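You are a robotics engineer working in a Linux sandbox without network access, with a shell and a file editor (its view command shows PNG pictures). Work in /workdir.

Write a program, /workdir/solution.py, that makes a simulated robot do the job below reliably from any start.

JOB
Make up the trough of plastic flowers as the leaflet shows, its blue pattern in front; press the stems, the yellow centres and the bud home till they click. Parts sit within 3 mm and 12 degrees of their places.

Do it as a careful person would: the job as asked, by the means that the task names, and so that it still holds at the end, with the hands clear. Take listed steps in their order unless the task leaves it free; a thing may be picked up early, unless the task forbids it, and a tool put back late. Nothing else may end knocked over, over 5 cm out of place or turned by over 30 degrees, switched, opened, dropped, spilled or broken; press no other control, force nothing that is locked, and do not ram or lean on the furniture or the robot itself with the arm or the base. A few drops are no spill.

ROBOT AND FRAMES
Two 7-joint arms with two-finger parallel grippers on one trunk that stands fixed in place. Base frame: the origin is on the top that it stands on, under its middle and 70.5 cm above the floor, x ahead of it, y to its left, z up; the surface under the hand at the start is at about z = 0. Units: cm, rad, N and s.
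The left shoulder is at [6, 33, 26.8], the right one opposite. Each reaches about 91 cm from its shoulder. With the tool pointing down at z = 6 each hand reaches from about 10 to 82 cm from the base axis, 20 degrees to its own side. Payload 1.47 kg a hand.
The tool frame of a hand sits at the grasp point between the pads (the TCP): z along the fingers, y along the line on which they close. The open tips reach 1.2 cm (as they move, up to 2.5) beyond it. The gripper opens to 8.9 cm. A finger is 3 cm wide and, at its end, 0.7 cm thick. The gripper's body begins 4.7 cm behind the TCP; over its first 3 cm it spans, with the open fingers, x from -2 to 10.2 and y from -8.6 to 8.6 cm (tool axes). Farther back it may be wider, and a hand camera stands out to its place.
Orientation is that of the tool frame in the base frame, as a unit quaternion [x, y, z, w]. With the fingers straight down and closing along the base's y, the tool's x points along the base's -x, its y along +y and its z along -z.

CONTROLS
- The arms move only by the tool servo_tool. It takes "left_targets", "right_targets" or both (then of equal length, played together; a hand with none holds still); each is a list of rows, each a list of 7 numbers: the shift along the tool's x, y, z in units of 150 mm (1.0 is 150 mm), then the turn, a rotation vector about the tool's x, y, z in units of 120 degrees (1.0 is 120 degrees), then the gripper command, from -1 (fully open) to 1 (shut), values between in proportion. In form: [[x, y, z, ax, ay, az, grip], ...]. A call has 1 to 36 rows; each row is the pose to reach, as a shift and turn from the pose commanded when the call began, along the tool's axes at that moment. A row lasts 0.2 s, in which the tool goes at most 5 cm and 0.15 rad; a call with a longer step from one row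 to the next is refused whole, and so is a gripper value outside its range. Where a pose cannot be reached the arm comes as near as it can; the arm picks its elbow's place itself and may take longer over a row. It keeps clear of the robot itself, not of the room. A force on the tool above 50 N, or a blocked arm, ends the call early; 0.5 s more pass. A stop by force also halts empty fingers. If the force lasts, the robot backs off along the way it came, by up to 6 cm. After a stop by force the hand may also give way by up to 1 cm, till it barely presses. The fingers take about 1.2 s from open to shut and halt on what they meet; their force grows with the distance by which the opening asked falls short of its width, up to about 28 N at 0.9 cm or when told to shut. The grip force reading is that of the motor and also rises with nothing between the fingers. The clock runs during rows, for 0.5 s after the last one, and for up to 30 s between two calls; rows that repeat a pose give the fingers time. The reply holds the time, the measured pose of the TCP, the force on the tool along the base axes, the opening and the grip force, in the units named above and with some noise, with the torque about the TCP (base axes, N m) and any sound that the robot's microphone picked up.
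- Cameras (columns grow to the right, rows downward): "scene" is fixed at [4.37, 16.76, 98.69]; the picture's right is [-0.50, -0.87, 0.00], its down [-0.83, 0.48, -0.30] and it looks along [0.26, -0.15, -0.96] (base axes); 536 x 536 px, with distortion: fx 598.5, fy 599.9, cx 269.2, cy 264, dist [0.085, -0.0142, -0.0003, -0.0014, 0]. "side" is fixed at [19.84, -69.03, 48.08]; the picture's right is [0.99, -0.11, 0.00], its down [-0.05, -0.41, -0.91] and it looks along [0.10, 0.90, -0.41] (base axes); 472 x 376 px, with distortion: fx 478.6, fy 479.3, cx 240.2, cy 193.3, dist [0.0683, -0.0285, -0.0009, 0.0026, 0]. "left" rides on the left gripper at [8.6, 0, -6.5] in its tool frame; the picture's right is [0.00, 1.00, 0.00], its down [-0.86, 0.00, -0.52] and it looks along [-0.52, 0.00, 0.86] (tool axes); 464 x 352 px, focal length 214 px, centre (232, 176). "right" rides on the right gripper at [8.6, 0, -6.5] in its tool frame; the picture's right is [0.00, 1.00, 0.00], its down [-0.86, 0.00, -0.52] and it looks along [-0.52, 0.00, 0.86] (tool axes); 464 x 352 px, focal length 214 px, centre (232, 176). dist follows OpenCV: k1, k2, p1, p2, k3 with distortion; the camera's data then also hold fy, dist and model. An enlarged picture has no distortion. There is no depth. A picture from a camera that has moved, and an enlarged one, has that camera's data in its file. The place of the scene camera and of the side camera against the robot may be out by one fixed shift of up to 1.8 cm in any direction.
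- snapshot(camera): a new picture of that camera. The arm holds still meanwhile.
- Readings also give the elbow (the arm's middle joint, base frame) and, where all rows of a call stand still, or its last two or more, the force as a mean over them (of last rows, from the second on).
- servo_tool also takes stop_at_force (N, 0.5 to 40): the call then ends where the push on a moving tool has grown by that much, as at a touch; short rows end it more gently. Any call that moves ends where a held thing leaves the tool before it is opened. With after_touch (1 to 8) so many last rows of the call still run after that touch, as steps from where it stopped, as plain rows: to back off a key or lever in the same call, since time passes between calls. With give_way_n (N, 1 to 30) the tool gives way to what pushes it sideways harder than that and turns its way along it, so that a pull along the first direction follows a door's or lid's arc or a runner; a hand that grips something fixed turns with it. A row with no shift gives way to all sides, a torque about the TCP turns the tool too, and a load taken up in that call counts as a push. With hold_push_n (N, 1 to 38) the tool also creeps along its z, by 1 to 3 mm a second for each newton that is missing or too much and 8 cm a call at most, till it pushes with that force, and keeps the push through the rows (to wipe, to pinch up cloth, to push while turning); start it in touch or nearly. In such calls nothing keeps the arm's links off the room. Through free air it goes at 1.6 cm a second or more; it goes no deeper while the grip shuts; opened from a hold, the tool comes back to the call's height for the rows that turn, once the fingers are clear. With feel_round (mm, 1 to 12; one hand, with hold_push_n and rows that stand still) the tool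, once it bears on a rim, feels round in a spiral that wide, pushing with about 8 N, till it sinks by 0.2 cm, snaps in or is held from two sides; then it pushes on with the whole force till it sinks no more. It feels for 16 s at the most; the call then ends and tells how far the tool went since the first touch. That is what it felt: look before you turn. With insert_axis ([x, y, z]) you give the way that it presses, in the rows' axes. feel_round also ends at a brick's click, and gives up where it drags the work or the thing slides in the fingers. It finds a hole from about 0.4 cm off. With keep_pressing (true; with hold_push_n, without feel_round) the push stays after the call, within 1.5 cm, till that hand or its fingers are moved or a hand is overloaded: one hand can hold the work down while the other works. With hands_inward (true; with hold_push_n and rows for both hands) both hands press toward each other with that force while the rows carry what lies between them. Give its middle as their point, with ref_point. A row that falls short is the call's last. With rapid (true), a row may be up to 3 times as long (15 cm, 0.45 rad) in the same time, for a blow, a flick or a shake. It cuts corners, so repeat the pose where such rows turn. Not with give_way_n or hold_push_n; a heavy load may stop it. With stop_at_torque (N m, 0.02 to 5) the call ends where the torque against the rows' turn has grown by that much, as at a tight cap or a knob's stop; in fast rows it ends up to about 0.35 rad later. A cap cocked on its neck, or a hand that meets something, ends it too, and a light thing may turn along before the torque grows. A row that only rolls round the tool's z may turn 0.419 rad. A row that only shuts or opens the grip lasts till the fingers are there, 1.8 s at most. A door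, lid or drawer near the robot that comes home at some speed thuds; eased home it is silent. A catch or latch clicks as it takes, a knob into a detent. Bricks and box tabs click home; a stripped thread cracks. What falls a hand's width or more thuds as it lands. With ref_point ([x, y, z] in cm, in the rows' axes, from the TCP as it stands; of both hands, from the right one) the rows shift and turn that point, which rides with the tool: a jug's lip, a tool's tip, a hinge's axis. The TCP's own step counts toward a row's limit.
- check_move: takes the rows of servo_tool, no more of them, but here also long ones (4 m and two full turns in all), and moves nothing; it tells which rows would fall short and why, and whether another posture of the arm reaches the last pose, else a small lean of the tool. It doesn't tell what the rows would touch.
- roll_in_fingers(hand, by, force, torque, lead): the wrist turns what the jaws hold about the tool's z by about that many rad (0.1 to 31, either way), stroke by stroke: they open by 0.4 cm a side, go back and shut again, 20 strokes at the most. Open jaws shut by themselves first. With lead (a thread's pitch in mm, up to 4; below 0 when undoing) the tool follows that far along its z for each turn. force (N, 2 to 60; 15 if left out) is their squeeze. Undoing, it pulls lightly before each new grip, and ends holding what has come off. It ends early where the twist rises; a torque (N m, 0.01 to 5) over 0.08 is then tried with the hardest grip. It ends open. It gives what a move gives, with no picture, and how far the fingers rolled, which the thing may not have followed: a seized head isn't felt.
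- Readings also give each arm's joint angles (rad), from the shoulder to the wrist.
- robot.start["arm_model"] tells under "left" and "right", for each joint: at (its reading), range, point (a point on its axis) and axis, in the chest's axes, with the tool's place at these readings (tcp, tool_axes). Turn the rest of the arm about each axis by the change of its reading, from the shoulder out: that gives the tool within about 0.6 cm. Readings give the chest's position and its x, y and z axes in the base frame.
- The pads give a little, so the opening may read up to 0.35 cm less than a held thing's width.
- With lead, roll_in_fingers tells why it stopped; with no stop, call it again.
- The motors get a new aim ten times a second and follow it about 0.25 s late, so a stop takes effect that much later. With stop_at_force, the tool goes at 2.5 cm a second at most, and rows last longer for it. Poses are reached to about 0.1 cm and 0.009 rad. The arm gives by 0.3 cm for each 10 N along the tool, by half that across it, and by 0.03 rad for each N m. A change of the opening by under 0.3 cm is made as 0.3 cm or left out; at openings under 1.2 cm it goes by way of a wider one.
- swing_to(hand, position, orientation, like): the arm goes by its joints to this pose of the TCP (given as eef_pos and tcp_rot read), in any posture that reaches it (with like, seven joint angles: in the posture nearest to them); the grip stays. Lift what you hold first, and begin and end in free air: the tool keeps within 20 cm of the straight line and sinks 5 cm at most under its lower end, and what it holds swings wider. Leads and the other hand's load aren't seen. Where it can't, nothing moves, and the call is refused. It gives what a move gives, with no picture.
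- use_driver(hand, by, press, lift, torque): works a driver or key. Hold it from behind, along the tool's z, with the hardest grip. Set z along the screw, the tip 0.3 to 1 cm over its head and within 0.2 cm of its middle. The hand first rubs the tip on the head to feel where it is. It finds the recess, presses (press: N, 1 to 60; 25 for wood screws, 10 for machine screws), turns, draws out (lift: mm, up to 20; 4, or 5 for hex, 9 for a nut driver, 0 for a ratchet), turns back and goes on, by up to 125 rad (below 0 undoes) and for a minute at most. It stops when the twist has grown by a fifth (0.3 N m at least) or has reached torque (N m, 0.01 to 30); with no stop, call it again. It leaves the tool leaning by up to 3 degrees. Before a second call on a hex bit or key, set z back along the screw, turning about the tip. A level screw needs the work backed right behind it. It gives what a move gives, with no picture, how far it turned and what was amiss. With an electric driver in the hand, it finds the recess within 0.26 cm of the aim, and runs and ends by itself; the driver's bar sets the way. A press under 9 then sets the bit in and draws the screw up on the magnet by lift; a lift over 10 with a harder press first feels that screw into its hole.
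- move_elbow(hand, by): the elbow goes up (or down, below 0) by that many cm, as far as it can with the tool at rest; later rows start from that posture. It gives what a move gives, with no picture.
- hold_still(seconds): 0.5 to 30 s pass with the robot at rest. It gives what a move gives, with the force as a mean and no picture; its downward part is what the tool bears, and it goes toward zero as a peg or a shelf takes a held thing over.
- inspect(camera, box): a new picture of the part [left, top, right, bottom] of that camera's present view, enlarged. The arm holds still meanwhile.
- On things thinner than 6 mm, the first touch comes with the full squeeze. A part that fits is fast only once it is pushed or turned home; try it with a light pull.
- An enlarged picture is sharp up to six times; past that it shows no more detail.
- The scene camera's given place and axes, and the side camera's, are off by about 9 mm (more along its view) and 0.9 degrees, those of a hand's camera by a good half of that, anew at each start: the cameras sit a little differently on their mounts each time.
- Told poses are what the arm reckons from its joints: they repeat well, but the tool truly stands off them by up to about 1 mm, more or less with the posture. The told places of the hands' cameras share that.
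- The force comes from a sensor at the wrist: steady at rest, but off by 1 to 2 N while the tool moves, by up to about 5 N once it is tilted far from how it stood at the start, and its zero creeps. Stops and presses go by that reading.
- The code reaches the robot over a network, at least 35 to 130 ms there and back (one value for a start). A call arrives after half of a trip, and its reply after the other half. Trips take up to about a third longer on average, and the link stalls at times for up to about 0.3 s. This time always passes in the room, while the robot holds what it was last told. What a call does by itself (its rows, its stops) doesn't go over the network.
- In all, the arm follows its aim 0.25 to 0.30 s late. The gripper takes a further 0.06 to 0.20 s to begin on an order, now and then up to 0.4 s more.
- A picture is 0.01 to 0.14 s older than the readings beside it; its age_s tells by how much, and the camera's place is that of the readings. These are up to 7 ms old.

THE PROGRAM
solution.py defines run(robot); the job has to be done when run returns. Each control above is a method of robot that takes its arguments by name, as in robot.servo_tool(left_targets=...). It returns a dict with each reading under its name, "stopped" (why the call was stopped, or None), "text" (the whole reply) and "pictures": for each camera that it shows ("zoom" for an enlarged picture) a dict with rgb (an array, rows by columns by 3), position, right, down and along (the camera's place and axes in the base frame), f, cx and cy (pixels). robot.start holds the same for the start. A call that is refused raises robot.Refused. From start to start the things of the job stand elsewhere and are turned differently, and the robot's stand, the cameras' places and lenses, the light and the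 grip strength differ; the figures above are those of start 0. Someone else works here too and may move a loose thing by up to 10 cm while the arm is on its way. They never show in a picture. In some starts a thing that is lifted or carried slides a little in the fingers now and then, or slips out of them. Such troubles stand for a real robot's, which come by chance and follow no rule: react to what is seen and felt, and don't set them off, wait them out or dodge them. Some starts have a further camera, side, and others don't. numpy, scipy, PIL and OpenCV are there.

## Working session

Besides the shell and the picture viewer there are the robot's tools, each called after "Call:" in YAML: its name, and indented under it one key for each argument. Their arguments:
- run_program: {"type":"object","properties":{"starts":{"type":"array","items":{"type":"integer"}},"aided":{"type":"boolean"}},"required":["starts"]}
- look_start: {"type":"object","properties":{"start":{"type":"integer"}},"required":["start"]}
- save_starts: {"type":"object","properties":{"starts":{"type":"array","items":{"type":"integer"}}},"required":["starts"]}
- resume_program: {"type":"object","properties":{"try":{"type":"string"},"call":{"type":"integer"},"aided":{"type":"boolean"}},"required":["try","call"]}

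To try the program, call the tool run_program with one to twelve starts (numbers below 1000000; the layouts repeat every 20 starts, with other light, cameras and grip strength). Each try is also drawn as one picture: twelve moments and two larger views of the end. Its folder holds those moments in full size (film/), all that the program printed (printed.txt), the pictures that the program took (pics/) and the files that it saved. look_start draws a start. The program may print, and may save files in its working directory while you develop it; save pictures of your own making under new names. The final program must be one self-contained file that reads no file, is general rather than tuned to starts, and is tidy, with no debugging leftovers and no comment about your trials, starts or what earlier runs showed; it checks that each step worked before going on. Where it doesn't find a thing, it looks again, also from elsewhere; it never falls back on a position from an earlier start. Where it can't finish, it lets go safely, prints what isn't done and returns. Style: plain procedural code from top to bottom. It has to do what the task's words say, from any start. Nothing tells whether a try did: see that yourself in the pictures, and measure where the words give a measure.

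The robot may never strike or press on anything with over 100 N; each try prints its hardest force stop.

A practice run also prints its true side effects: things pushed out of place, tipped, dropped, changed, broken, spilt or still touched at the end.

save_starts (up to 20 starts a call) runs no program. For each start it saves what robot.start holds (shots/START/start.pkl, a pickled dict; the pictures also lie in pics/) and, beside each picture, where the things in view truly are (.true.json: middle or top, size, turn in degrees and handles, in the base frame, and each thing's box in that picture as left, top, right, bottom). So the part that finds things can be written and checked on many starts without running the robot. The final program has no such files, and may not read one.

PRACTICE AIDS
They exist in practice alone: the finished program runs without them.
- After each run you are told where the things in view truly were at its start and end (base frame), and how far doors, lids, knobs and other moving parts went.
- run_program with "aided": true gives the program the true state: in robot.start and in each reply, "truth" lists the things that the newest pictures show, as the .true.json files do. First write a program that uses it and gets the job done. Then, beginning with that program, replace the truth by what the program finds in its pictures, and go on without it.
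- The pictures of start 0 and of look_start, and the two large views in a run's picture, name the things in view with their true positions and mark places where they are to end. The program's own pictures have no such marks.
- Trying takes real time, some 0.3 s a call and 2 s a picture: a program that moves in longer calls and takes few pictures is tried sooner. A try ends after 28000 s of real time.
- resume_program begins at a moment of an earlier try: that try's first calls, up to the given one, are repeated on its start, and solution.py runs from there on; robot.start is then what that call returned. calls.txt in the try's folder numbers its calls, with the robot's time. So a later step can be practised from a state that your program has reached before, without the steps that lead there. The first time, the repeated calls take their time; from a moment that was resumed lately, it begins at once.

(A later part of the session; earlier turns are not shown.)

```bash
cd /workdir; cat src/40_see.py src/50_survey.py
```

```text
# ---------------------------------------------------------------- seeing

LENS = frame([8.63, 0, -6.52]) @ turned('y', -31.15) @ turned('z', 90)
# Each colour is a stretch of (log red/green, log green/blue), from pale to deep.
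HUES = [('green', (-0.17, 0.20), (-0.80, 1.00)), ('green', (-0.30, 0.27), (-1.00, 0.78)),
        ('red', (0.55, 0.04), (1.50, -0.03)), ('pink', (0.27, -0.15), (1.30, -0.70)),
        ('orange', (0.33, 0.62), (0.85, 1.20)), ('yellow', (0.09, 0.72), (0.13, 1.60)),
        ('wood', (0.09, 0.20), (0.15, 0.42)), ('grey', (0.02, 0.00), (-0.08, 0.03)),
        ('room', (-0.20, 0.05), (-0.70, 0.22)), ('room', (-0.25, -0.08), (-1.40, -0.30))]
WOOD = np.array([0.13, 0.28])


def chroma(rgb):
    logs = np.log(rgb + 10.)
    return logs[..., :2] - logs[..., 1:]


def colour_cast(rgb):
    """How far the board's colour in this picture lies from its usual one."""
    values = chroma(rgb[::3, ::3].astype(np.float32))[rgb[::3, ::3].max(2) > 50]
    middle = WOOD
    for _ in range(10):
        near = values[np.linalg.norm(values - middle, axis=1) < 0.13]
        if len(near) < 300:
            return np.zeros(2)
        middle = near.mean(0)
    return middle - WOOD


def likeness(view, colour):
    """For each pixel, from 0 to 1, how surely it has this colour."""
    if colour not in view['maps']:
        smooth = view['smooth']
        light = smooth.mean(2)
        usual = np.percentile(light[::4, ::4], 70)
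        if colour == 'dark':
            lead = (0.58 * usual - light) / (0.05 * usual + 1)
        else:
            values = chroma(smooth) - view['cast'].astype(np.float32)
            own, other = np.full((2, *light.shape), 9, np.float32)
            for name, pale, deep in HUES:
                x, y = values[..., 0] - pale[0], values[..., 1] - pale[1]
                dx, dy = deep[0] - pale[0], deep[1] - pale[1]
                share = np.clip((x * dx + y * dy) / (dx * dx + dy * dy), 0, 1)
                nearest = own if name == colour else other
                np.minimum(nearest, np.hypot(x - share * dx, y - share * dy), out=nearest)
            lead = np.minimum((other - own) / 0.035, (smooth.max(2) - 14) / 3)
        view['maps'][colour] = (0.5 + 0.5 * np.tanh(lead / 2)).astype(np.float32)
    return view['maps'][colour]


def as_view(picture, hand=None):
    told = frame(picture['position'], np.array([picture['right'], picture['down'], picture['along']]).T)
    if hand:
        axes = Rotation.from_matrix([tool(hand)[:3, :3], (told @ inv(LENS))[:3, :3]]).mean().as_matrix()
        told = frame(tool(hand)[:3, 3], axes) @ LENS
    return dict(hand=hand, told=told, f=picture['f'], centre=np.array([picture['cx'], picture['cy']]) - 0.5,
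                size=np.array(picture['rgb'].shape[1::-1]), maps={}, dist=picture.get('dist', (0, 0)),
                smooth=cv2.GaussianBlur(picture['rgb'].astype(np.float32), (0, 0), 0.9),
                cast=ARMS[hand]['cast'] if hand else colour_cast(picture['rgb']),
                gap=opening(hand) if hand else None)


def view_from(hand, pose):
    """The whole view that the hand's camera would have with the tool at this pose."""
    return dict(ARMS[hand]['view'], told=pose @ LENS, gap=opening(hand))


def look(hand, points=None, margin=1.0):
    """A new view from the hand's camera, enlarged to these points and a margin round them."""
    if not NOW['settled']:
        order('hold_still', seconds=0.5)
    if points is None:
        return as_view(order('snapshot', camera=hand)['pictures'][hand], hand)
    whole = view_from(hand, tool(hand))
    spots, depth = pixels(whole, points)
    spare = (margin * whole['f'] / depth)[:, None]
    low, high = np.clip((spots - spare).min(0), 0, whole['size']), np.clip((spots + spare).max(0), 0, whole['size'])
    half = whole['size'] * np.clip(((high - low) / whole['size']).max(), 1 / 6, 0.99) / 2
    middle = np.clip((low + high) / 2, half, whole['size'] - half)
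    box = np.round(np.r_[middle - half, middle + half]).astype(int).tolist()
    return as_view(order('inspect', camera=hand, box=box)['pictures']['zoom'], hand)


def eye(view):
    """The camera's true pose, from the told one and its measured seat on the hand."""
    return view['told'] @ ARMS[view['hand']]['mount'] if view['hand'] else view['told']


def tool_in(view):
    return view['told'] @ inv(LENS)


def pixels(view, points):
    """Where points fall in a view, and their depth."""
    seen = carry(inv(eye(view)), points)
    depth = np.maximum(seen[..., 2], 0.5)
    flat = seen[..., :2] / depth[..., None]
    square = np.minimum((flat ** 2).sum(-1, keepdims=True), 2)
    return flat * (1 + view['dist'][0] * square + view['dist'][1] * square ** 2) * view['f'] + view['centre'], depth


def within(view, spots, border=0):
    return ((spots > border) & (spots < view['size'] - 1 - border)).all(-1)


def sample(image, spots):
    return cv2.remap(image, np.clip(spots, -9, 9999).astype(np.float32), None, cv2.INTER_LINEAR)


def silhouette(view, form, pose, scale=1.0):
    spots = (pixels(view, carry(pose, form['points']))[0] + 0.5) * scale - 0.5
    mask = np.zeros((view['size'][::-1] * scale).astype(int), np.uint8)
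    for corners in np.round(np.clip(spots, -2e4, 2e4) * 8).astype(np.int32)[form['faces']]:
        cv2.fillConvexPoly(mask, corners, 1, shift=3)
    return mask


def outline(view, form, pose, count=200):
    """Points of a shape that lie on its outline in a view, and the outward directions there."""
    spots = pixels(view, carry(pose, form['points']))[0]
    a, b, c = spots[form['faces']].transpose(1, 0, 2)
    facing = (b - a)[:, 0] * (c - a)[:, 1] > (b - a)[:, 1] * (c - a)[:, 0]
    one, two = form['beside'].T
    edges = form['edges'][(facing[one] != facing[two]) | (one == two)]
    lines = spots[edges[:, 1]] - spots[edges[:, 0]]
    ends = np.r_[0, np.cumsum(np.minimum(np.linalg.norm(lines, axis=1), 3000))]
    marks = np.arange(0.5, ends[-1], 2.5)
    k = np.searchsorted(ends, marks) - 1
    share = ((marks - ends[k]) / (ends[k + 1] - ends[k]))[:, None]
    points = form['points'][edges[k, 0]] * (1 - share) + form['points'][edges[k, 1]] * share
    spots, across = pixels(view, carry(pose, points))[0], unit(lines[k] @ [[0, 1], [-1, 0]])
    keep = np.flatnonzero(within(view, spots, 7))
    mask = silhouette(view, form, pose)
    left, right = (mask[tuple(np.round(spots[keep] + s * across[keep]).astype(int).T[::-1])].astype(int) for s in (-2, 2))
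    across[keep] *= (left - right)[:, None]
    keep = keep[left != right]
    keep = keep[np.linspace(0, len(keep) - 1, min(count, len(keep))).astype(int)]
    return points[keep], across[keep], edges[k[keep]], share[keep]


def finger_zones(gap):
    tip, y = tip_reach(gap), gap / 2
    zones = [(frame([0, 0, -12]), (3, 5.3, 7.7))]
    for side in (1, -1):
        zones += [(frame([0, side * (y + 0.35), tip - 2.05]), (1.56, 0.41, 2.11)),
                  (frame([0, side * (y + 1.0), tip - 2.4]), (0.81, 0.36, 1.76)),
                  (frame([0, side * (y + 2.2), tip - 7]), (2.15, 2.1, 3.15))]
    return zones


def in_sight(view, points, others=(), zones=(), fingers=True):
    """Which points the camera sees past its own fingers, the points of other things and zones."""
    spots, depth = pixels(view, points)
    free = within(view, spots, 1)
    if fingers and view['hand']:
        zones = [*zones, *((tool_in(view) @ pose, half) for pose, half in finger_zones(view['gap']))]
    for pose, half in zones:
        origin = carry(inv(pose), eye(view)[:3, 3])
        rays = carry(inv(pose), points) - origin + 1e-9
        a, b = (-np.array(half) - origin) / rays, (half - origin) / rays
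        enter, leave = np.minimum(a, b).max(-1), np.maximum(a, b).min(-1)
        free &= ~((enter < leave) & (enter < 1) & (leave > 0))
    if len(others) and free.any():
        cell = 0.15 * view['f'] / np.median(depth[free])
        near, theirs = pixels(view, others)
        shown = within(view, near, -cell)
        nearest = np.full((view['size'] / cell).astype(int) + 4, 999, np.float32)
        np.minimum.at(nearest, tuple((near[shown] / cell + 1).astype(int).T), theirs[shown])
        nearest = cv2.erode(nearest, np.ones((3, 3)))
        free[free] = nearest[tuple((spots[free] / cell + 1).astype(int).T)] > depth[free] - 0.2
    return free


def find_edges(view, colour, spots, across, reach):
    """How far out from each spot the colour ends, in pixels, and whether it plainly does."""
    steps = np.arange(-reach - 5, reach + 6)
    line = spots[:, None] + steps[:, None] * across[:, None]
    aside = across[:, None] @ [[0, 1], [-1, 0]]
    shade = sum(sample(view['smooth'], line + s * aside) for s in (-1, 0, 1)) / 3
    slope = np.linalg.norm(np.gradient(np.sqrt(shade + 20), axis=1), axis=2)
    alike = ndimage.uniform_filter1d(sample(likeness(view, colour), line), 3, axis=1)
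    drop = alike[:, 1:-9] - alike[:, 9:-1]
    peak = (slope[:, 5:-5] >= slope[:, 4:-6]) & (slope[:, 5:-5] >= slope[:, 6:-4])
    score = peak * np.sqrt(slope[:, 5:-5]) * (drop > 0.3) * drop * within(view, line[:, 5:-5], 5) / (1 + (steps[5:-5] / reach) ** 2)
    rows, best = np.arange(len(spots)), score.argmax(1)
    before, at, after = (slope[rows, best + 5 + s] for s in (-1, 0, 1))
    return best - reach + np.clip((after - before) / (2 * (2 * at - before - after) + 1e-6), -0.5, 0.5), score.max(1) > 0


def nudged(pose, change):
    return pose @ frame(change[:3], Rotation.from_rotvec(change[3:]).as_matrix())


def fit(form, colour, pose, views, others=(), doubt=(1, 1, 1, 20, 20, 20), reaches=(0.7, 0.5, 0.3, 0.2, 0.12, 0.08),
        fingers=True):
    """Move a shape till its outline lies on the edges of its colour in all the views.

    doubt is how far off the given pose may be along and about its own axes. Returns the
    pose and the share of the visible outline that was found.
    """
    pivot = frame(form.get('pivot', form['middle']))
    start, change, drift = pose @ pivot, np.zeros(6), np.zeros((len(views), 2))
    prior = 1 / np.r_[doubt[:3], np.radians(doubt[3:]), [0.025] * drift.size] ** 2
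    found = 0.
    for reach in reaches:
        placed = nudged(start, change)
        rows, gaps, weights, good, total = [], [], [], 0, 0
        for k, view in enumerate(views):
            points, across = outline(view, form, placed @ inv(pivot))[:2]
            points = points - pivot[:3, 3]
            free = in_sight(view, carry(placed, points), others, fingers=fingers)
            points, across = points[free], across[free]
            if len(points) < 8:
                continue
            spots, depth = pixels(view, carry(placed, points))
            size = depth / view['f']
            gap, plain = find_edges(view, colour, spots + drift[k] / size[:, None], across, int(np.clip(reach / size.mean(), 2, 70)))
            row = np.zeros((len(points), len(prior)))
            for j, step in enumerate(np.eye(6) * 1e-4):
                row[:, j] = ((pixels(view, carry(nudged(start, change + step), points))[0] - spots) * across).sum(1) * size / 1e-4
            row[:, 6 + 2 * k:8 + 2 * k] = across
            rows.append(row[plain])
            gaps.append((gap * size)[plain])
            weights.append(np.full(plain.sum(), 40 / max(len(points), 60) / (0.012 + 0.2 * size.mean()) ** 2))
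            good += (plain & (abs(gap) * size < 0.04 + size)).sum()
            total += len(points)
        if not total or sum(map(len, gaps)) < 8:
            return pose, 0.
        rows, gaps, weights = np.vstack(rows), np.concatenate(gaps), np.concatenate(weights)
        step, state = np.zeros(len(prior)), np.r_[change, drift.ravel()]
        for width in reach * np.array([0.6, 0.4, 0.25, 0.2]):
            trust = weights / (1 + ((gaps - rows @ step) / width) ** 2) ** 2
            step = np.linalg.solve(rows.T * trust @ rows + np.diag(prior), rows.T * trust @ gaps - prior * state)
        change, drift, found = change + step[:6], drift + step[6:].reshape(-1, 2), good / total
    return nudged(start, change) @ inv(pivot), found


# ---------------------------------------------------------------- finding the bench and the trough

def level_grid(middle, half, step, height):
    x, y = np.meshgrid(*(m + step * np.arange(-round(h / step), round(h / step) + 1) for m, h in zip(middle, half)), indexing='ij')
    return np.stack([x, y, np.full(x.shape, float(height))], -1)


def votes(view, colour, grid, others=(), zones=()):
    """For each point of a grid: 1 where the view shows the colour, -1 where not, 0 where hidden."""
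    return (2 * sample(likeness(view, colour), pixels(view, grid)[0]) - 1) * in_sight(view, grid, others, zones)


def best_match(grid, layers, reach, yaws):
    """The level pose at which patterns, functions of x and y, best match their maps of votes."""
    step = grid[1, 0, 0] - grid[0, 0, 0]
    patch = level_grid((0, 0), (reach, reach), step, 0)
    best = (-np.inf, None)
    for yaw in yaws:
        x, y, _ = np.moveaxis(carry(turned('z', -yaw), patch), -1, 0)
        score = sum(cv2.filter2D(found.astype(np.float32), -1, pattern(x, y).astype(np.float32), borderType=cv2.BORDER_CONSTANT)
                    for found, pattern in layers) * step ** 2
        if score.max() > best[0]:
            best = score.max(), frame(grid.reshape(-1, 3)[score.argmax()]) @ turned('z', yaw)
    return best


def find_bench(views):
    """The bench frame, from the wooden board's outline."""
    grid = level_grid((38, 10), (40, 65), 0.7, BOARD_TOP)
    wood = sum(votes(view, 'wood', grid) for view in views)

    def board(x, y):
        out = np.maximum(abs(x - 3) - 14.5, abs(y) - 27)
        return np.where(out < 0, np.where(out > -3, 1, 0.3), np.where(out < 3, -1, 0))

    score, pose = best_match(grid, [(np.clip(wood, -1, 1), board)], 37, range(-20, 21, 2))
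    if score < 350:
        raise Trouble('the board was not found')
    return shifted(pose, -BOARD_TOP * UP)


def find_trough(views, others=()):
    """The trough's pose to about half a centimetre, from its rim and the rings round its holes."""
    grid = level_grid(NOW['bench'][:2, 3], (28, 36), 0.25, BOARD_TOP + SOIL)
    zones = on_bench(FURNITURE)
    wood = sum(votes(view, 'wood', grid + 0.3 * UP, others, zones) for view in views) / len(views)
    dark = sum(votes(view, 'dark', grid, others, zones) for view in views) / len(views)

    def rim(x, y):
        out = np.maximum(abs(x) - 10.58, abs(y) - 3.92)
        return np.where(abs(out) < 0.22, -1.0, 0) + np.where((out < -0.5) & (out > -1.4), 0.5, 0)

    def rings(x, y):
        near = np.min([np.hypot(x - a, y - b) for a, b, _ in HOLES], axis=0)
        return np.where(near < 0.7, 2.0, 0) - np.where((near > 1) & (near < 1.4), 1.0, 0)

    score, pose = best_match(grid, [(wood, rim), (dark, rings)], 12, range(0, 360, 3))
    return shifted(pose, -SOIL * UP), score


def ring_spots(view, trough):
    """For each hole that the view shows, its number and its place in the picture."""
    found = []
    for k, hole in enumerate(HOLES):
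        pose, share = fit(SHAPES['ring'], 'dark', trough @ frame(hole), [view], doubt=(2, 2, 0.01, 0.1, 0.1, 0.1),
                          reaches=(1.0, 0.7, 0.5, 0.3, 0.15, 0.1))
        if share > 0.7:
            found.append((k, pixels(view, pose[:3, 3])[0]))
    return found


def measure_mount(hand, ring_views, finger_views):
    """Find how the camera truly sits on the hand; returns the trough's pose as this hand sees it.

    The rings, seen from places that differ by shifts alone, tell how the camera is turned;
    its own finger pads tell how it is shifted.
    """
    arm = ARMS[hand]
    guess = find_trough(ring_views)[0]
    seen = [(view, k, spot) for view in ring_views for k, spot in ring_spots(view, guess)]
    if len(seen) < 8:
        raise Trouble('the holes of the trough were not found')
    shift = np.zeros(3)

    def misses(x):
        arm['mount'] = nudged(frame(shift), np.r_[0, 0, 0, x[:3]])
        trough = nudged(guess, x[3:])
        return np.r_[np.ravel([(pixels(view, carry(trough, HOLES[k]))[0] - spot) / view['f'] * 3000 for view, k, spot in seen]),
                     x[:3] / 0.01, x[6:8] / 0.003]

    least_squares(misses, np.zeros(9), loss='cauchy')
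    shifts = []
    for view in finger_views:
        form, best = pads(view['gap']), (0, None)
        for start in np.vstack([np.zeros(3), np.eye(3) * 0.7, np.eye(3) * -0.7]):
            pose, share = fit(form, 'dark', tool_in(view) @ frame(start), [view], doubt=(2, 2, 2, 0.01, 0.01, 0.01),
                              reaches=(1.0, 1.0, 0.7, 0.5, 0.3, 0.2, 0.1, 0.06), fingers=False)
            best = max(best, (share, pose), key=lambda pair: pair[0])
        if best[0] > 0.4:
            shifts.append(view['told'][:3, :3].T @ (tool_in(view) - best[1])[:3, 3])
    if not shifts:
        raise Trouble(f'the {hand} camera does not make out its fingers')
    shift = np.median(shifts, axis=0)
    solved = least_squares(misses, np.zeros(9), loss='cauchy').x
    misses(solved)
    return nudged(guess, solved[3:])


def lookout(hand, x, y, height=38.):
    """The tool pose from which the camera looks down on this place of the bench."""
    axes = downward(205 if hand == 'left' else 170, 18)
    return shifted(axes, carry(NOW['bench'], [x, y, height]) - carry(axes, LENS[:3, 3]))


def half_of_bench(hand, x):
    """Corners of the patch that a hand's camera searches from the lookouts at this x."""
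    y = 15 if hand == 'left' else -15
    return carry(NOW['bench'], [[x + a, y + b, 0] for a in (-13, 15) for b in (-18, 18)])


def lookouts(hand):
    side = 1 if hand == 'left' else -1
    return [(-9, 2 * side), (-9, 15 * side), (7, 15 * side), (7, 2 * side)]


def get_ready():
    """Find the bench, lift the hands clear, and measure each camera's seat while looking round."""
    start = NOW['read']
    read_arms(start)
    for hand in HANDS:
        ARMS[hand]['cast'] = colour_cast(start['pictures'][hand]['rgb'])
        ARMS[hand]['view'] = as_view(start['pictures'][hand], hand)
    NOW['bench'] = find_bench([as_view(start['pictures']['scene'])] + [ARMS[hand]['view'] for hand in HANDS])
    NOW['unknown'] = [(frame([3, 0, 0]), (18, 27, 10)), (frame([13.5, 0, 0]), (5, 14, 22))]
    for hand, place in zip(HANDS, ([24, 44, 54], [28, -38, 42])):
        slide(hand, (50 - tool(hand)[2, 3]) * UP, pace=2)
        ARMS[hand]['park'] = best_postures(hand, [shifted(downward(180), place)], surroundings(hand, []))[0][0]
    views = []
    for hand, other in (('right', 'left'), ('left', 'right')):
        park(other)
        go_to(hand, [lookout(hand, x, y) for x, y in lookouts(hand)])
        order('hold_still', seconds=0.5)
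        picture = order('snapshot', camera=hand)['pictures'][hand]
        ARMS[hand]['cast'] = colour_cast(picture['rgb'])
        whole = as_view(picture, hand)
        NOW['bench'] = find_bench([whole])
        trough = find_trough([whole])[0]
        set_gap(hand, 5)
        ring_views, finger_views = [], []
        for x, y in lookouts(hand):
            glide(hand, lookout(hand, x, y))
            views.append(look(hand, half_of_bench(hand, x), 0))
            ring_views.append(look(hand, carry(trough, HOLES), 4))
            if abs(y) < 5:
                finger_views.append(look(hand, carry(tool(hand), [[1.5, 3.5, 2.4], [1.5, -3.5, 2.4], [-1.5, 0, 2.4]]), 0.8))
        trough = measure_mount(hand, ring_views, finger_views)
        print(hand, LENS[:3, :3] @ ARMS[hand]['mount'][:3, 3], np.degrees(Rotation.from_matrix(ARMS[hand]['mount'][:3, :3]).as_rotvec()), trough[:3, 3], heading(trough))
    return views, trough
```

```bash
cd /workdir; cat dev/lib.py; echo ------; cat dev/log.py; echo ------; cat dev/mkx.sh; echo -----; cat dev/t8.py; echo ------; cat dev/mock.py
```

```text
import sys,os,pickle,json,time
os.chdir('/workdir')
def load_src(*names):
    for n in names: exec(compile(open(f'src/{n}.py').read(),n,'exec'),globals())
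import glob
load_src(*[os.path.basename(f)[:-3] for f in sorted(glob.glob('src/*.py'))])
np.set_printoptions(suppress=True,linewidth=200,precision=3)
CAL={'left':([-0.137,0.599,-0.192],[-0.289,0.195,-0.317]),'right':([-0.548,0.447,0.88],[-0.203,-0.086,-0.054])}
def setup(n=0):
    st=pickle.load(open(f'shots/{n}/start.pkl','rb'));NOW['read']=st;read_arms(st)
    for h in HANDS:
        ARMS[h]['cast']=colour_cast(st['pictures'][h]['rgb'])
        if n==0: ARMS[h]['mount']=frame(LENS[:3,:3].T@CAL[h][0],Rotation.from_rotvec(np.radians(CAL[h][1])).as_matrix())
    return st
def V(d):
    NOW['read']=d['read'];return as_view(d,d['hand'])
def draw(view,form,pose,colour=None,others=(),k=1.0,gam=0.8,text=''):
    im=(255*(np.clip(view['smooth'][:,:,::-1],0,255)/255)**gam).astype(np.uint8);im=cv2.resize(im,None,fx=k,fy=k,interpolation=cv2.INTER_CUBIC)
    pts=carry(pose,outline(view,form,pose,600)[0])
    if len(pts):
        fr=in_sight(view,pts,others)
        for u,f in zip(pixels(view,pts)[0],fr): cv2.circle(im,tuple(np.round(((u+.5)*k-.5)*8).astype(int).tolist()),4,(255,255,255) if f else (255,0,0),-1,cv2.LINE_AA,3)
    cv2.putText(im,text,(3,14),0,0.5,(0,255,255),1)
    return im
def sheet(ims,cols,out='dev/v.png'):
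    H=max(i.shape[0] for i in ims);W=max(i.shape[1] for i in ims)
    ims=[np.pad(i,((0,H-i.shape[0]),(0,W-i.shape[1]),(0,0))) for i in ims]
    while len(ims)%cols: ims.append(ims[0]*0)
    cv2.imwrite(out,np.vstack([np.hstack(ims[j:j+cols]) for j in range(0,len(ims),cols)]))
def ps(p): return f"{p[:3,3]} tilt {tilt(p):.1f} hd {heading(p):.1f}"
def truth(n):
    d={}
    for f in glob.glob(f'shots/{n}/pics/*.true.json'):
        for t in json.load(open(f))['things']: d[(t['name'],tuple(t['centre']))]=t
    return list(d.values())
def true_bench(n):
    t=[t for t in truth(n) if t['name']=='long green stem'][0]['centre'];return np.array([t[0]-13.5,t[1]+2.5])
def setup(n=0):
    st=pickle.load(open(f'shots/{n}/start.pkl','rb'));NOW['read']=st;read_arms(st);NOW['bench']=frame([*true_bench(n),0])
    for h in HANDS:
        ARMS[h]['cast']=colour_cast(st['pictures'][h]['rgb']);ARMS[h]['view']=as_view(st['pictures'][h],h)
        if n==0: ARMS[h]['mount']=frame(LENS[:3,:3].T@MIX[h][0],Rotation.from_rotvec(np.radians(MIX[h][1])).as_matrix())
    return st
MIX={'left':([-0.094,0.567,-0.048],[-0.402,0.253,-0.485]),'right':([-0.517,0.302,0.951],[-0.248,0.145,0.015])}
------

import pickle,time
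LOG=[];_order=order
def order(control,**a):
    r=_order(control,**a)
    if control in('snapshot','inspect'):
        d=dict(list(r['pictures'].values())[0] if control=='snapshot' else r['pictures']['zoom']);d['tag']=NOW.get('tag','');d['hand']=a['camera']
        d['read']={k:v for k,v in NOW['read'].items() if k not in('pictures','text','truth','arm_model')}
        d['jpg']=cv2.imencode('.jpg',d.pop('rgb'),[1,97,cv2.IMWRITE_JPEG_SAMPLING_FACTOR,cv2.IMWRITE_JPEG_SAMPLING_FACTOR_444])[1];LOG.append(d)
    return r
def dump(): pickle.dump(LOG,open('log.pkl','wb'))
def attempt(f,*a,**k):
    try: f(*a,**k);return True
    except Trouble as e: print('FAIL',str(e)[:200])
def brief(tag,hand):
    r=NOW['read'];extra=[l for l in r['text'].split('\n') if l and not l.startswith(('left_','right_','chest','time','left joints','right joints','stopped in'))]
    print(tag,round(r['time'],1),np.array(r[hand+'_eef_pos']),'F',np.array(r[hand+'_contact_force']),'gap',round(r[hand+'_finger_gap'],2),r[hand+'_grasp_force'],(r['stopped'] or '')[:40],extra or '')
def watch(hand,P,dist,yaw,lean,up=-8.):
    R=downward(yaw,lean);a=np.radians(31.2+up);pose=shifted(R,np.array(P)-carry(R,[8.6,0,-6.5]+dist*np.array([-np.sin(a),0,np.cos(a)])))
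    if hand_room([pose],carried_balls(hand),surroundings(hand,all_but()))[0]<1: raise Trouble('no room')
    go_to(hand,[pose])
np.set_printoptions(suppress=True,linewidth=200,precision=2)
------
#!/bin/bash
cd /workdir; cat src/*.py dev/log.py dev/$1.py > solution.py; python -m py_compile solution.py
-----
def run(robot):
    NOW.update(robot=robot,read=robot.start,settled=True)
    try:
        NOW['tag']='survey';t=time.time()
        get_ready();print('time',NOW['read']['time'],time.time()-t)
        L='left';set_gap(L,8.9)
        for yaw,lean in((180,50),(130,45),(100,35),(250,45),(210,20)):
            if attempt(watch,L,[44,3,14],26,yaw,lean):
                for tag,pts in(('budtop',[[44,.5,15],[44,.5,19.5]]),('longtop',[[44,5.5,14],[44,5.5,18.6]]),('foot',[[44,.5,3.8],[44,5.5,6]])):
                    NOW['tag']=tag;look(L,np.array(pts),1.2)
        NOW['tag']='props'
        for yaw,lean,P in((90,10,[35,-35,0]),(130,20,[40,-35,0])):
            if attempt(watch,L,P,48,yaw,lean,0): look(L)
        G=shifted(downward(180),[30,5,28]);go_to(L,[G])
        e=lambda P=G:np.r_[tool(L)[:3,3]-P[:3,3],np.degrees(Rotation.from_matrix(tool(L)[:3,:3]@P[:3,:3].T).as_rotvec())]
        print('swing',e())
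        for k in range(4): servo(L,np.eye(4));print('zero',e())
        for k in range(3): order('hold_still',seconds=1);print('still',e())
        for k in range(6): slide(L,[0,0,1.0]);a=e();slide(L,[0,0,-1.0],pace=.2);print('updown',a,e())
        for k in range(8): slide(L,[0,0,-.3],pace=.1);print('down',e())
        for k in range(6): slide(L,[.03,0,0]);print('x',e())
        for k in range(4): slide(L,[0,0,-.3],pace=.1,rest=4);print('down rest',e())
    finally: dump()
------
"""Kinematic stand-in with a flat-colour renderer, for dry runs: mock.py start [seed]"""
import sys,pickle,runpy,numpy as np,os,glob,json,cv2,time
from scipy.spatial.transform import Rotation as Rot
os.chdir('/workdir')
G=runpy.run_path(os.environ.get('SOL','solution.py'))['run'].__globals__
for k in 'frame turned shifted inv carry unit tilt heading SHAPES LENS postures tip_reach pads brick lathe HOLES hand_balls apart PIN wrapped'.split(): globals()[k]=G[k]
N=int(sys.argv[1]);rng=np.random.default_rng(int(sys.argv[2]) if len(sys.argv)>2 else N)
st=pickle.load(open(f'shots/{N}/start.pkl','rb'))
T={}
for f in glob.glob(f'shots/{N}/pics/*.true.json'):
    for t in json.load(open(f))['things']: T[(t['name'],tuple(t['centre']))]=t
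T=list(T.values());c=[t for t in T if t['name']=='long green stem'][0]['centre'];B=frame([c[0]-13.5,c[1]+2.5,0])
RGB=dict(green=(70,135,60),red=(190,45,45),pink=(215,100,160),orange=(225,120,40),yellow=(225,195,50),white=(215,215,210),wood=(175,152,112),dark=(40,42,40),table=(48,56,52))
def ground(P):
    q=carry(inv(B),P);return np.where((abs(q[...,0]-3)<14.5)&(abs(q[...,1])<27),.8,0)
def rest(kind,pose):
    P=carry(pose,SHAPES[kind]['cloud']);return shifted(pose,[0,0,(ground(P)-P[:,2]).max()])
W=[]
def add(kind,colour,pose): W.append(dict(kind=kind,colour=colour,pose=pose));return W[-1]
add('rack','wood',B@frame([13.5,0,.8]))
for k,y in(('medium',7.5),('short',2.5),('long',-2.5),('bud',-7.5)): add(k,'green',B@frame([13.5,y,.8]))
for t in T:
    n=t['name'];kind=[k for k in('trough','leaf','calyx','large','small','centre','stem') if k in n][0]
    if kind=='stem': continue
    col=[k for k in('red','pink','orange','yellow','white') if k in n] or ['green']
    s=-1 if t['centre'][0]<B[0,3] else 1
    R=turned('y',s*t['tilt'])@turned('z',t['yaw']) if kind!='centre' else turned('z',t['yaw'])@turned('y',90)
    if kind=='leaf' and t['tilt']: R=turned('z',t['yaw'])@turned('x',t['tilt'])
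    w=add(kind,col[0],rest(kind,frame(t['centre'])@R@frame(-SHAPES[kind]['middle'])))
    if kind=='trough': TR=w
EXTRA=pickle.load(open('dev/extra.pkl','rb')).get(N,[]) if os.path.exists('dev/extra.pkl') else []
for P in EXTRA: add('centre','yellow',P)
while sum(w['kind']=='centre' for w in W)<3:
    p=np.r_[B[:2,3]+rng.uniform([-16,-15],[-7,18]),1]
    pts=np.vstack([carry(w['pose'],SHAPES[w['kind']]['cloud']) for w in W])
    if np.linalg.norm(pts[:,:2]-p[:2],axis=1).min()>2 and np.hypot(p[0]-6,p[1]-33)>10 and p[0]>11 and abs(p[0]-B[0,3]+11.5)>1.2: add('centre','yellow',rest('centre',frame(p)@turned('z',rng.uniform(0,360))@turned('y',90)@frame([0,0,-1])))
def tris(pieces,size=9):
    t=np.vstack([p[f] for p,f in pieces]);out=[]
    while len(t):
        l=np.linalg.norm(t-np.roll(t,1,1),axis=2);k=l.argmax(1);ar=np.linalg.norm(np.cross(t[:,1]-t[:,0],t[:,2]-t[:,0]),axis=1);big=(l.max(1)>size)
        out.append(t[~big&(ar>1e-5)]);t=t[big&(ar>1e-3)];k=k[big&(ar>1e-3)];i=np.arange(len(t));a,b,c=t[i,k],t[i,k-1],t[i,k-2];m=(a+b)/2
        t=np.r_[np.stack([a,m,c],1),np.stack([m,b,c],1)]
    return np.vstack(out)
MESH={k:[(tris(v['pieces'],2.5),None,0)] for k,v in SHAPES.items() if k not in('trough','board')}
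MESH['rack']=[(tris(brick(2,9.5,0,3),2),None,-1)]
tt=tris(SHAPES['trough']['pieces'],2);soil=abs(tt[:,:,2]-6.2).max(1)<.01
MESH['trough']=[(tt[~soil],None,-.5),(tt[soil],'wood',-1.2)]+[(tris(lathe([(.01,0),(.8,0)]))+h,'dark',.2) for h in HOLES]
MESH['bud'].append((tris(lathe([(0.42,15.7),(0.85,16.2),(0.95,16.9),(0.8,17.7),(0.2,18.7),(0.01,18.7)])),'white',0))
MOUNT={h:frame(rng.normal(0,.35,3),Rot.from_rotvec(rng.normal(0,.005,3)).as_matrix()) for h in('left','right')}
class Mock:
    Refused=type('Refused',(Exception,),{})
    def __init__(s):
        s.start=st;s.r={k:v for k,v in st.items() if k not in('pictures','arm_model')};s.held={'left':None,'right':None};s.pics=0;s.calls=0
        s.P={h:frame(st[h+'_eef_pos'],Rot.from_quat(st[h+'_tcp_rot']).as_matrix()) for h in s.held};s.cmd=dict(s.P);s.gap={h:8.87 for h in s.held};s.F={h:0 for h in s.held};s.warned=set()
    def reply(s,stopped=None,text=''):
        s.calls+=1;r=dict(s.r,stopped=stopped,text=text)
        for h,P in s.P.items():
            r[h+'_eef_pos']=list(P[:3,3].round(2));r[h+'_tcp_rot']=list(Rot.from_matrix(P[:3,:3]).as_quat().round(3));r[h+'_finger_gap']=s.gap[h];r[h+'_contact_force']=[0,0,s.F[h]];r[h+'_grasp_force']=20. if s.held[h] else 0.1
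        return r
    def warn(s,t):
        if t[:30] not in s.warned: s.warned.add(t[:30]);print('   MOCK',round(s.r['time']),t)
    def put(s,h,P,like):
        Q=postures(h,P,960)
        if not len(Q): s.warn(f'UNREACHABLE {h} {P[:3,3]}');return
        q=Q[np.argmin(((Q-like)**2).sum(1))];s.r[h+'_joint angles']=list(q);s.P[h]=P
        if abs(q-like).max()>.7: s.warn(f'JUMP {h} {P[:3,3]}')
        if s.held[h]: s.held[h]['pose']=P@s.held[h]['g']
    def swing_to(s,hand,position,orientation,like=None):
        s.cmd[hand]=frame(position,Rot.from_quat(orientation).as_matrix());s.put(hand,s.cmd[hand],np.array(like));s.r['time']+=3
        w=s.held[hand]
        if w and rng.random()<float(os.environ.get('SLIP',0)):
            s.held[hand]=None;s.gap[hand]=.1;R=[turned('z',0),turned('x',180)][rng.random()<float(os.environ.get('FLIP',0))] if w['kind'] in('leaf','calyx','large','small') else turned('y',90)
            while 1:
                w['pose']=rest(w['kind'],frame(np.r_[B[:2,3]+rng.uniform([-14,-22],[14,22]),1])@turned('z',rng.uniform(0,360))@R@frame(-SHAPES[w['kind']]['middle']))
                if G['cKDTree'](s.pts(w)[:,:2]).query(carry(w['pose'],SHAPES[w['kind']]['cloud'])[:,:2])[0].min()>.3: break
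            print('   MOCK slip',w['kind'],w['pose'][:3,3],round(tilt(w['pose'])))
        return s.reply()
    def pts(s,*but): return np.vstack([carry(w['pose'],SHAPES[w['kind']]['cloud']) for w in W if not any(w is b for b in but)])
    def floor(s,w,pose):
        """height of the origin at which w comes to rest straight below, and what it sits on"""
        k=w['kind'];o=pose[:3,3]
        if tilt(pose)<8:
            if k in('short','medium','long','bud'):
                for hole in carry(TR['pose'],HOLES):
                    if np.linalg.norm(hole[:2]-o[:2])<.2: return hole[2]-2.5+(0 if w.get('snapped') else .14),'hole'
            for u in W:
                if u['kind'] in('short','medium','long') and u is not w and tilt(u['pose'])<8 and k!='trough':
                    d=np.linalg.norm(u['pose'][:2,3]-o[:2]);top=u['pose'][2,3]+SHAPES[u['kind']]['height']
                    if d<.14 or (d<.4 and o[2]<top-.3):
                        if k=='leaf': return u['pose'][2,3]+4.1,u
                        return top-PIN+dict(calyx=0,large=1.16,small=1.76,centre=2.36 if w.get('snapped') else 2.5)[k],u
                    if d<.9 and o[2]>top-.3: return top,'pin top'
        return rest(k,pose)[2,3],None
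    def depth(s,h,P):
        w=s.held[h]
        if w: pose=P@w['g'];return s.floor(w,pose)[0]-pose[2,3],w
        if s.gap[h]<.3:
            tip=carry(P,[0,0,tip_reach(0)])
            for u in W:
                if u['kind'] in('short','medium','long','bud','centre') and tilt(u['pose'])<8 and np.linalg.norm(u['pose'][:2,3]-tip[:2])<.8 and 0<u['pose'][2,3]+SHAPES[u['kind']]['height']-tip[2]<4 and not(u['kind']!='centre' and any(v['kind']=='centre' and np.linalg.norm(v['pose'][:2,3]-tip[:2])<.8 for v in W)): return u['pose'][2,3]+SHAPES[u['kind']]['height']-tip[2],u
        return -1,None
    def servo_tool(s,left_targets=None,right_targets=None,stop_at_force=None,**kw):
        stopped=None;text=''
        for h,rows in(('left',left_targets),('right',right_targets)):
            if rows is None: continue
            assert 1<=len(rows)<=36
            P0=s.cmd[h];last=np.zeros(7);F0=s.F[h]
            for row in map(np.array,rows):
                assert np.linalg.norm((row-last)[:3])*15<=5.001 and np.linalg.norm((row-last)[3:6])*2.0944<=0.15 and abs(row[6])<=1;last=row
                P=s.cmd[h]=P0@frame(row[:3]*15,Rot.from_rotvec(row[3:6]*2.0944).as_matrix());s.r['time']+=.2
                d,w=s.depth(h,P)
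                if d*13>float(os.environ.get('SNAP',20)) and not w.get('snapped') and s.floor(w,w['pose'])[1] is not None and w['kind'] in('short','medium','long','bud','centre'):
                    w['snapped']=True;text='heard: snap'
                    if not s.held[h]: w['pose']=shifted(w['pose'],[0,0,-.14])
                    d,w=s.depth(h,P)
                s.F[h]=max(d,0)*13;s.put(h,shifted(P,[0,0,max(d,0)]),np.array(s.r[h+'_joint angles']))
                if stop_at_force and s.F[h]-F0>stop_at_force: stopped='the force';break
            want=min((1-row[6])*4.45,8.87);w=s.held[h]
            if w and want>s.gap[h]+.05:
                s.held[h]=None;z,on=s.floor(w,w['pose']);fall=w['pose'][2,3]-z;w['pose']=shifted(w['pose'],[0,0,-fall]);s.F[h]=0;s.cmd[h]=s.P[h]
                if on is None and tilt(w['pose'])<40 and w['kind'] in('leaf','calyx','large','small'): w['pose']=rest(w['kind'],frame(w['pose'][:3,3])@turned('z',heading(w['pose'])))
                if fall>3.2 or on=='pin top': s.warn(f"DROP {w['kind']} {fall:.1f} {on if not isinstance(on,dict) else ''}")
                w=None
            if not w:
                for u in W:
                    q=carry(inv(s.P[h])@u['pose'],SHAPES[u['kind']]['cloud']);tip=tip_reach(want)
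                    q=q[(abs(q[:,0])<1.45)&(q[:,2]<tip-.1)&(q[:,2]>tip-4)&(abs(q[:,1])<s.gap[h]/2+.1)]
                    if len(q)>3 and np.ptp(q[:,1])>want and want<s.gap[h]:
                        u['g']=shifted(inv(s.P[h])@u['pose'],[0,-(q[:,1].max()+q[:,1].min())/2,0]);s.held[h]=u;u['pose']=s.P[h]@u['g'];want=np.ptp(q[:,1]);break
                s.gap[h]=want
            b=hand_balls(s.gap[h]);p=carry(s.P[h],b[:,:3]);room=min((G['cKDTree'](s.pts(s.held[h])).query(p)[0]-b[:,3]).min(),(p[:,2]-b[:,3]-ground(p)).min())
            if room<-.08 and s.gap[h]>.3: s.warn(f'TOUCH {h} {s.P[h][:3,3]} {room:.2f}')
            s.r['time']+=.5
        return s.reply(stopped,text)
    def hold_still(s,seconds): s.r['time']+=seconds;return s.reply()
    def render(s,h,box):
        s.pics+=1;k=min(464/(box[2]-box[0]),352/(box[3]-box[1]));size=(round((box[2]-box[0])*k),round((box[3]-box[1])*k));f=213.5*k;c=(np.array([232,176])-box[:2])*k
        told=s.P[h]@LENS;E=inv(told@MOUNT[h]);im=np.full((size[1]*2,size[0]*2,3),RGB['table'],np.uint8)
        def paint(items):
            t=np.vstack([i[0] for i in items]);col=np.vstack([np.tile(RGB[i[1]],(len(i[0]),1)) for i in items]);bias=np.concatenate([np.full(len(i[0]),i[2]) for i in items])
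            n=unit(np.cross(t[:,1]-t[:,0],t[:,2]-t[:,0]));col=col*(.65+.35*abs(n[:,2:]));q=carry(E,t);ok=q[:,:,2].min(1)>1;q,col,bias=q[ok],col[ok],bias[ok]
            u=(q[:,:,:2]/q[:,:,2:]*f+c)*2-.5;ok=(u.max(1)>0).all(1)&(u.min(1)<np.array(size)*2).all(1);d=np.linalg.norm(q.mean(1),axis=1)-bias
            u=np.round(np.clip(u,-1e5,1e5)*16).astype(np.int32)
            for i in np.flatnonzero(ok)[np.argsort(-d[ok])]: cv2.fillConvexPoly(im,u[i],col[i].tolist(),shift=4)
        paint([(carry(B,BT),'wood',0)])
        paint([(carry(w['pose'],t),c_ or w['colour'],b) for w in W for t,c_,b in MESH[w['kind']]]+[(carry(s.P[h],tris(pads(s.gap[h])['pieces'],1.5)),'dark',0)])
        im=cv2.GaussianBlur(cv2.resize(im,size,interpolation=cv2.INTER_AREA).astype(np.float32),(0,0),.6)+rng.normal(0,2,(*size[::-1],3))
        im=np.clip(im,0,255).astype(np.uint8)
        if os.environ.get('PICS'): cv2.imwrite(f'/tmp/mock_{s.pics:03d}.png',im[:,:,::-1])
        return dict(rgb=im,position=told[:3,3],right=told[:3,0],down=told[:3,1],along=told[:3,2],f=f,cx=c[0],cy=c[1])
    def inspect(s,camera,box):
        assert 0<=box[0]<box[2]<=464 and 0<=box[1]<box[3]<=352,box
        return dict(pictures=dict(zoom=s.render(camera,box)))
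    def snapshot(s,camera): return dict(pictures={camera:s.render(camera,[0,0,464,352]) if camera in s.P else st['pictures'][camera]})
BT=tris(SHAPES['board']['pieces'],8)
for h in MOUNT: print('   MOCK mount',h,LENS[:3,:3]@MOUNT[h][:3,3],np.degrees(Rot.from_matrix(MOUNT[h][:3,:3]).as_rotvec()))
os.chdir('/tmp');m=Mock();t=time.time();G['run'](m)
bad=0
for w in W:
    if w['kind'] in('rack','trough'): continue
    z,on=m.floor(w,w['pose']);rel=inv(TR['pose'])@w['pose'];spin=wrapped(heading(rel)-60*(w['kind']=='leaf'),SHAPES[w['kind']]['period'])
    if on is None or abs(z-w['pose'][2,3])>.05 or abs(spin)>8 or (SHAPES[w['kind']]['period']==15 and not w.get('snapped')): bad+=1;print('   MOCK not home',w['kind'],w['colour'],rel[:3,3],round(spin))
print(f'MOCK start {N}: {bad} bad, robot time {m.r["time"]:.0f}, pics {m.pics}, calls {m.calls}, cpu {time.time()-t:.0f}, trough {TR["pose"][:3,3]} {heading(TR["pose"]):.0f}')
```

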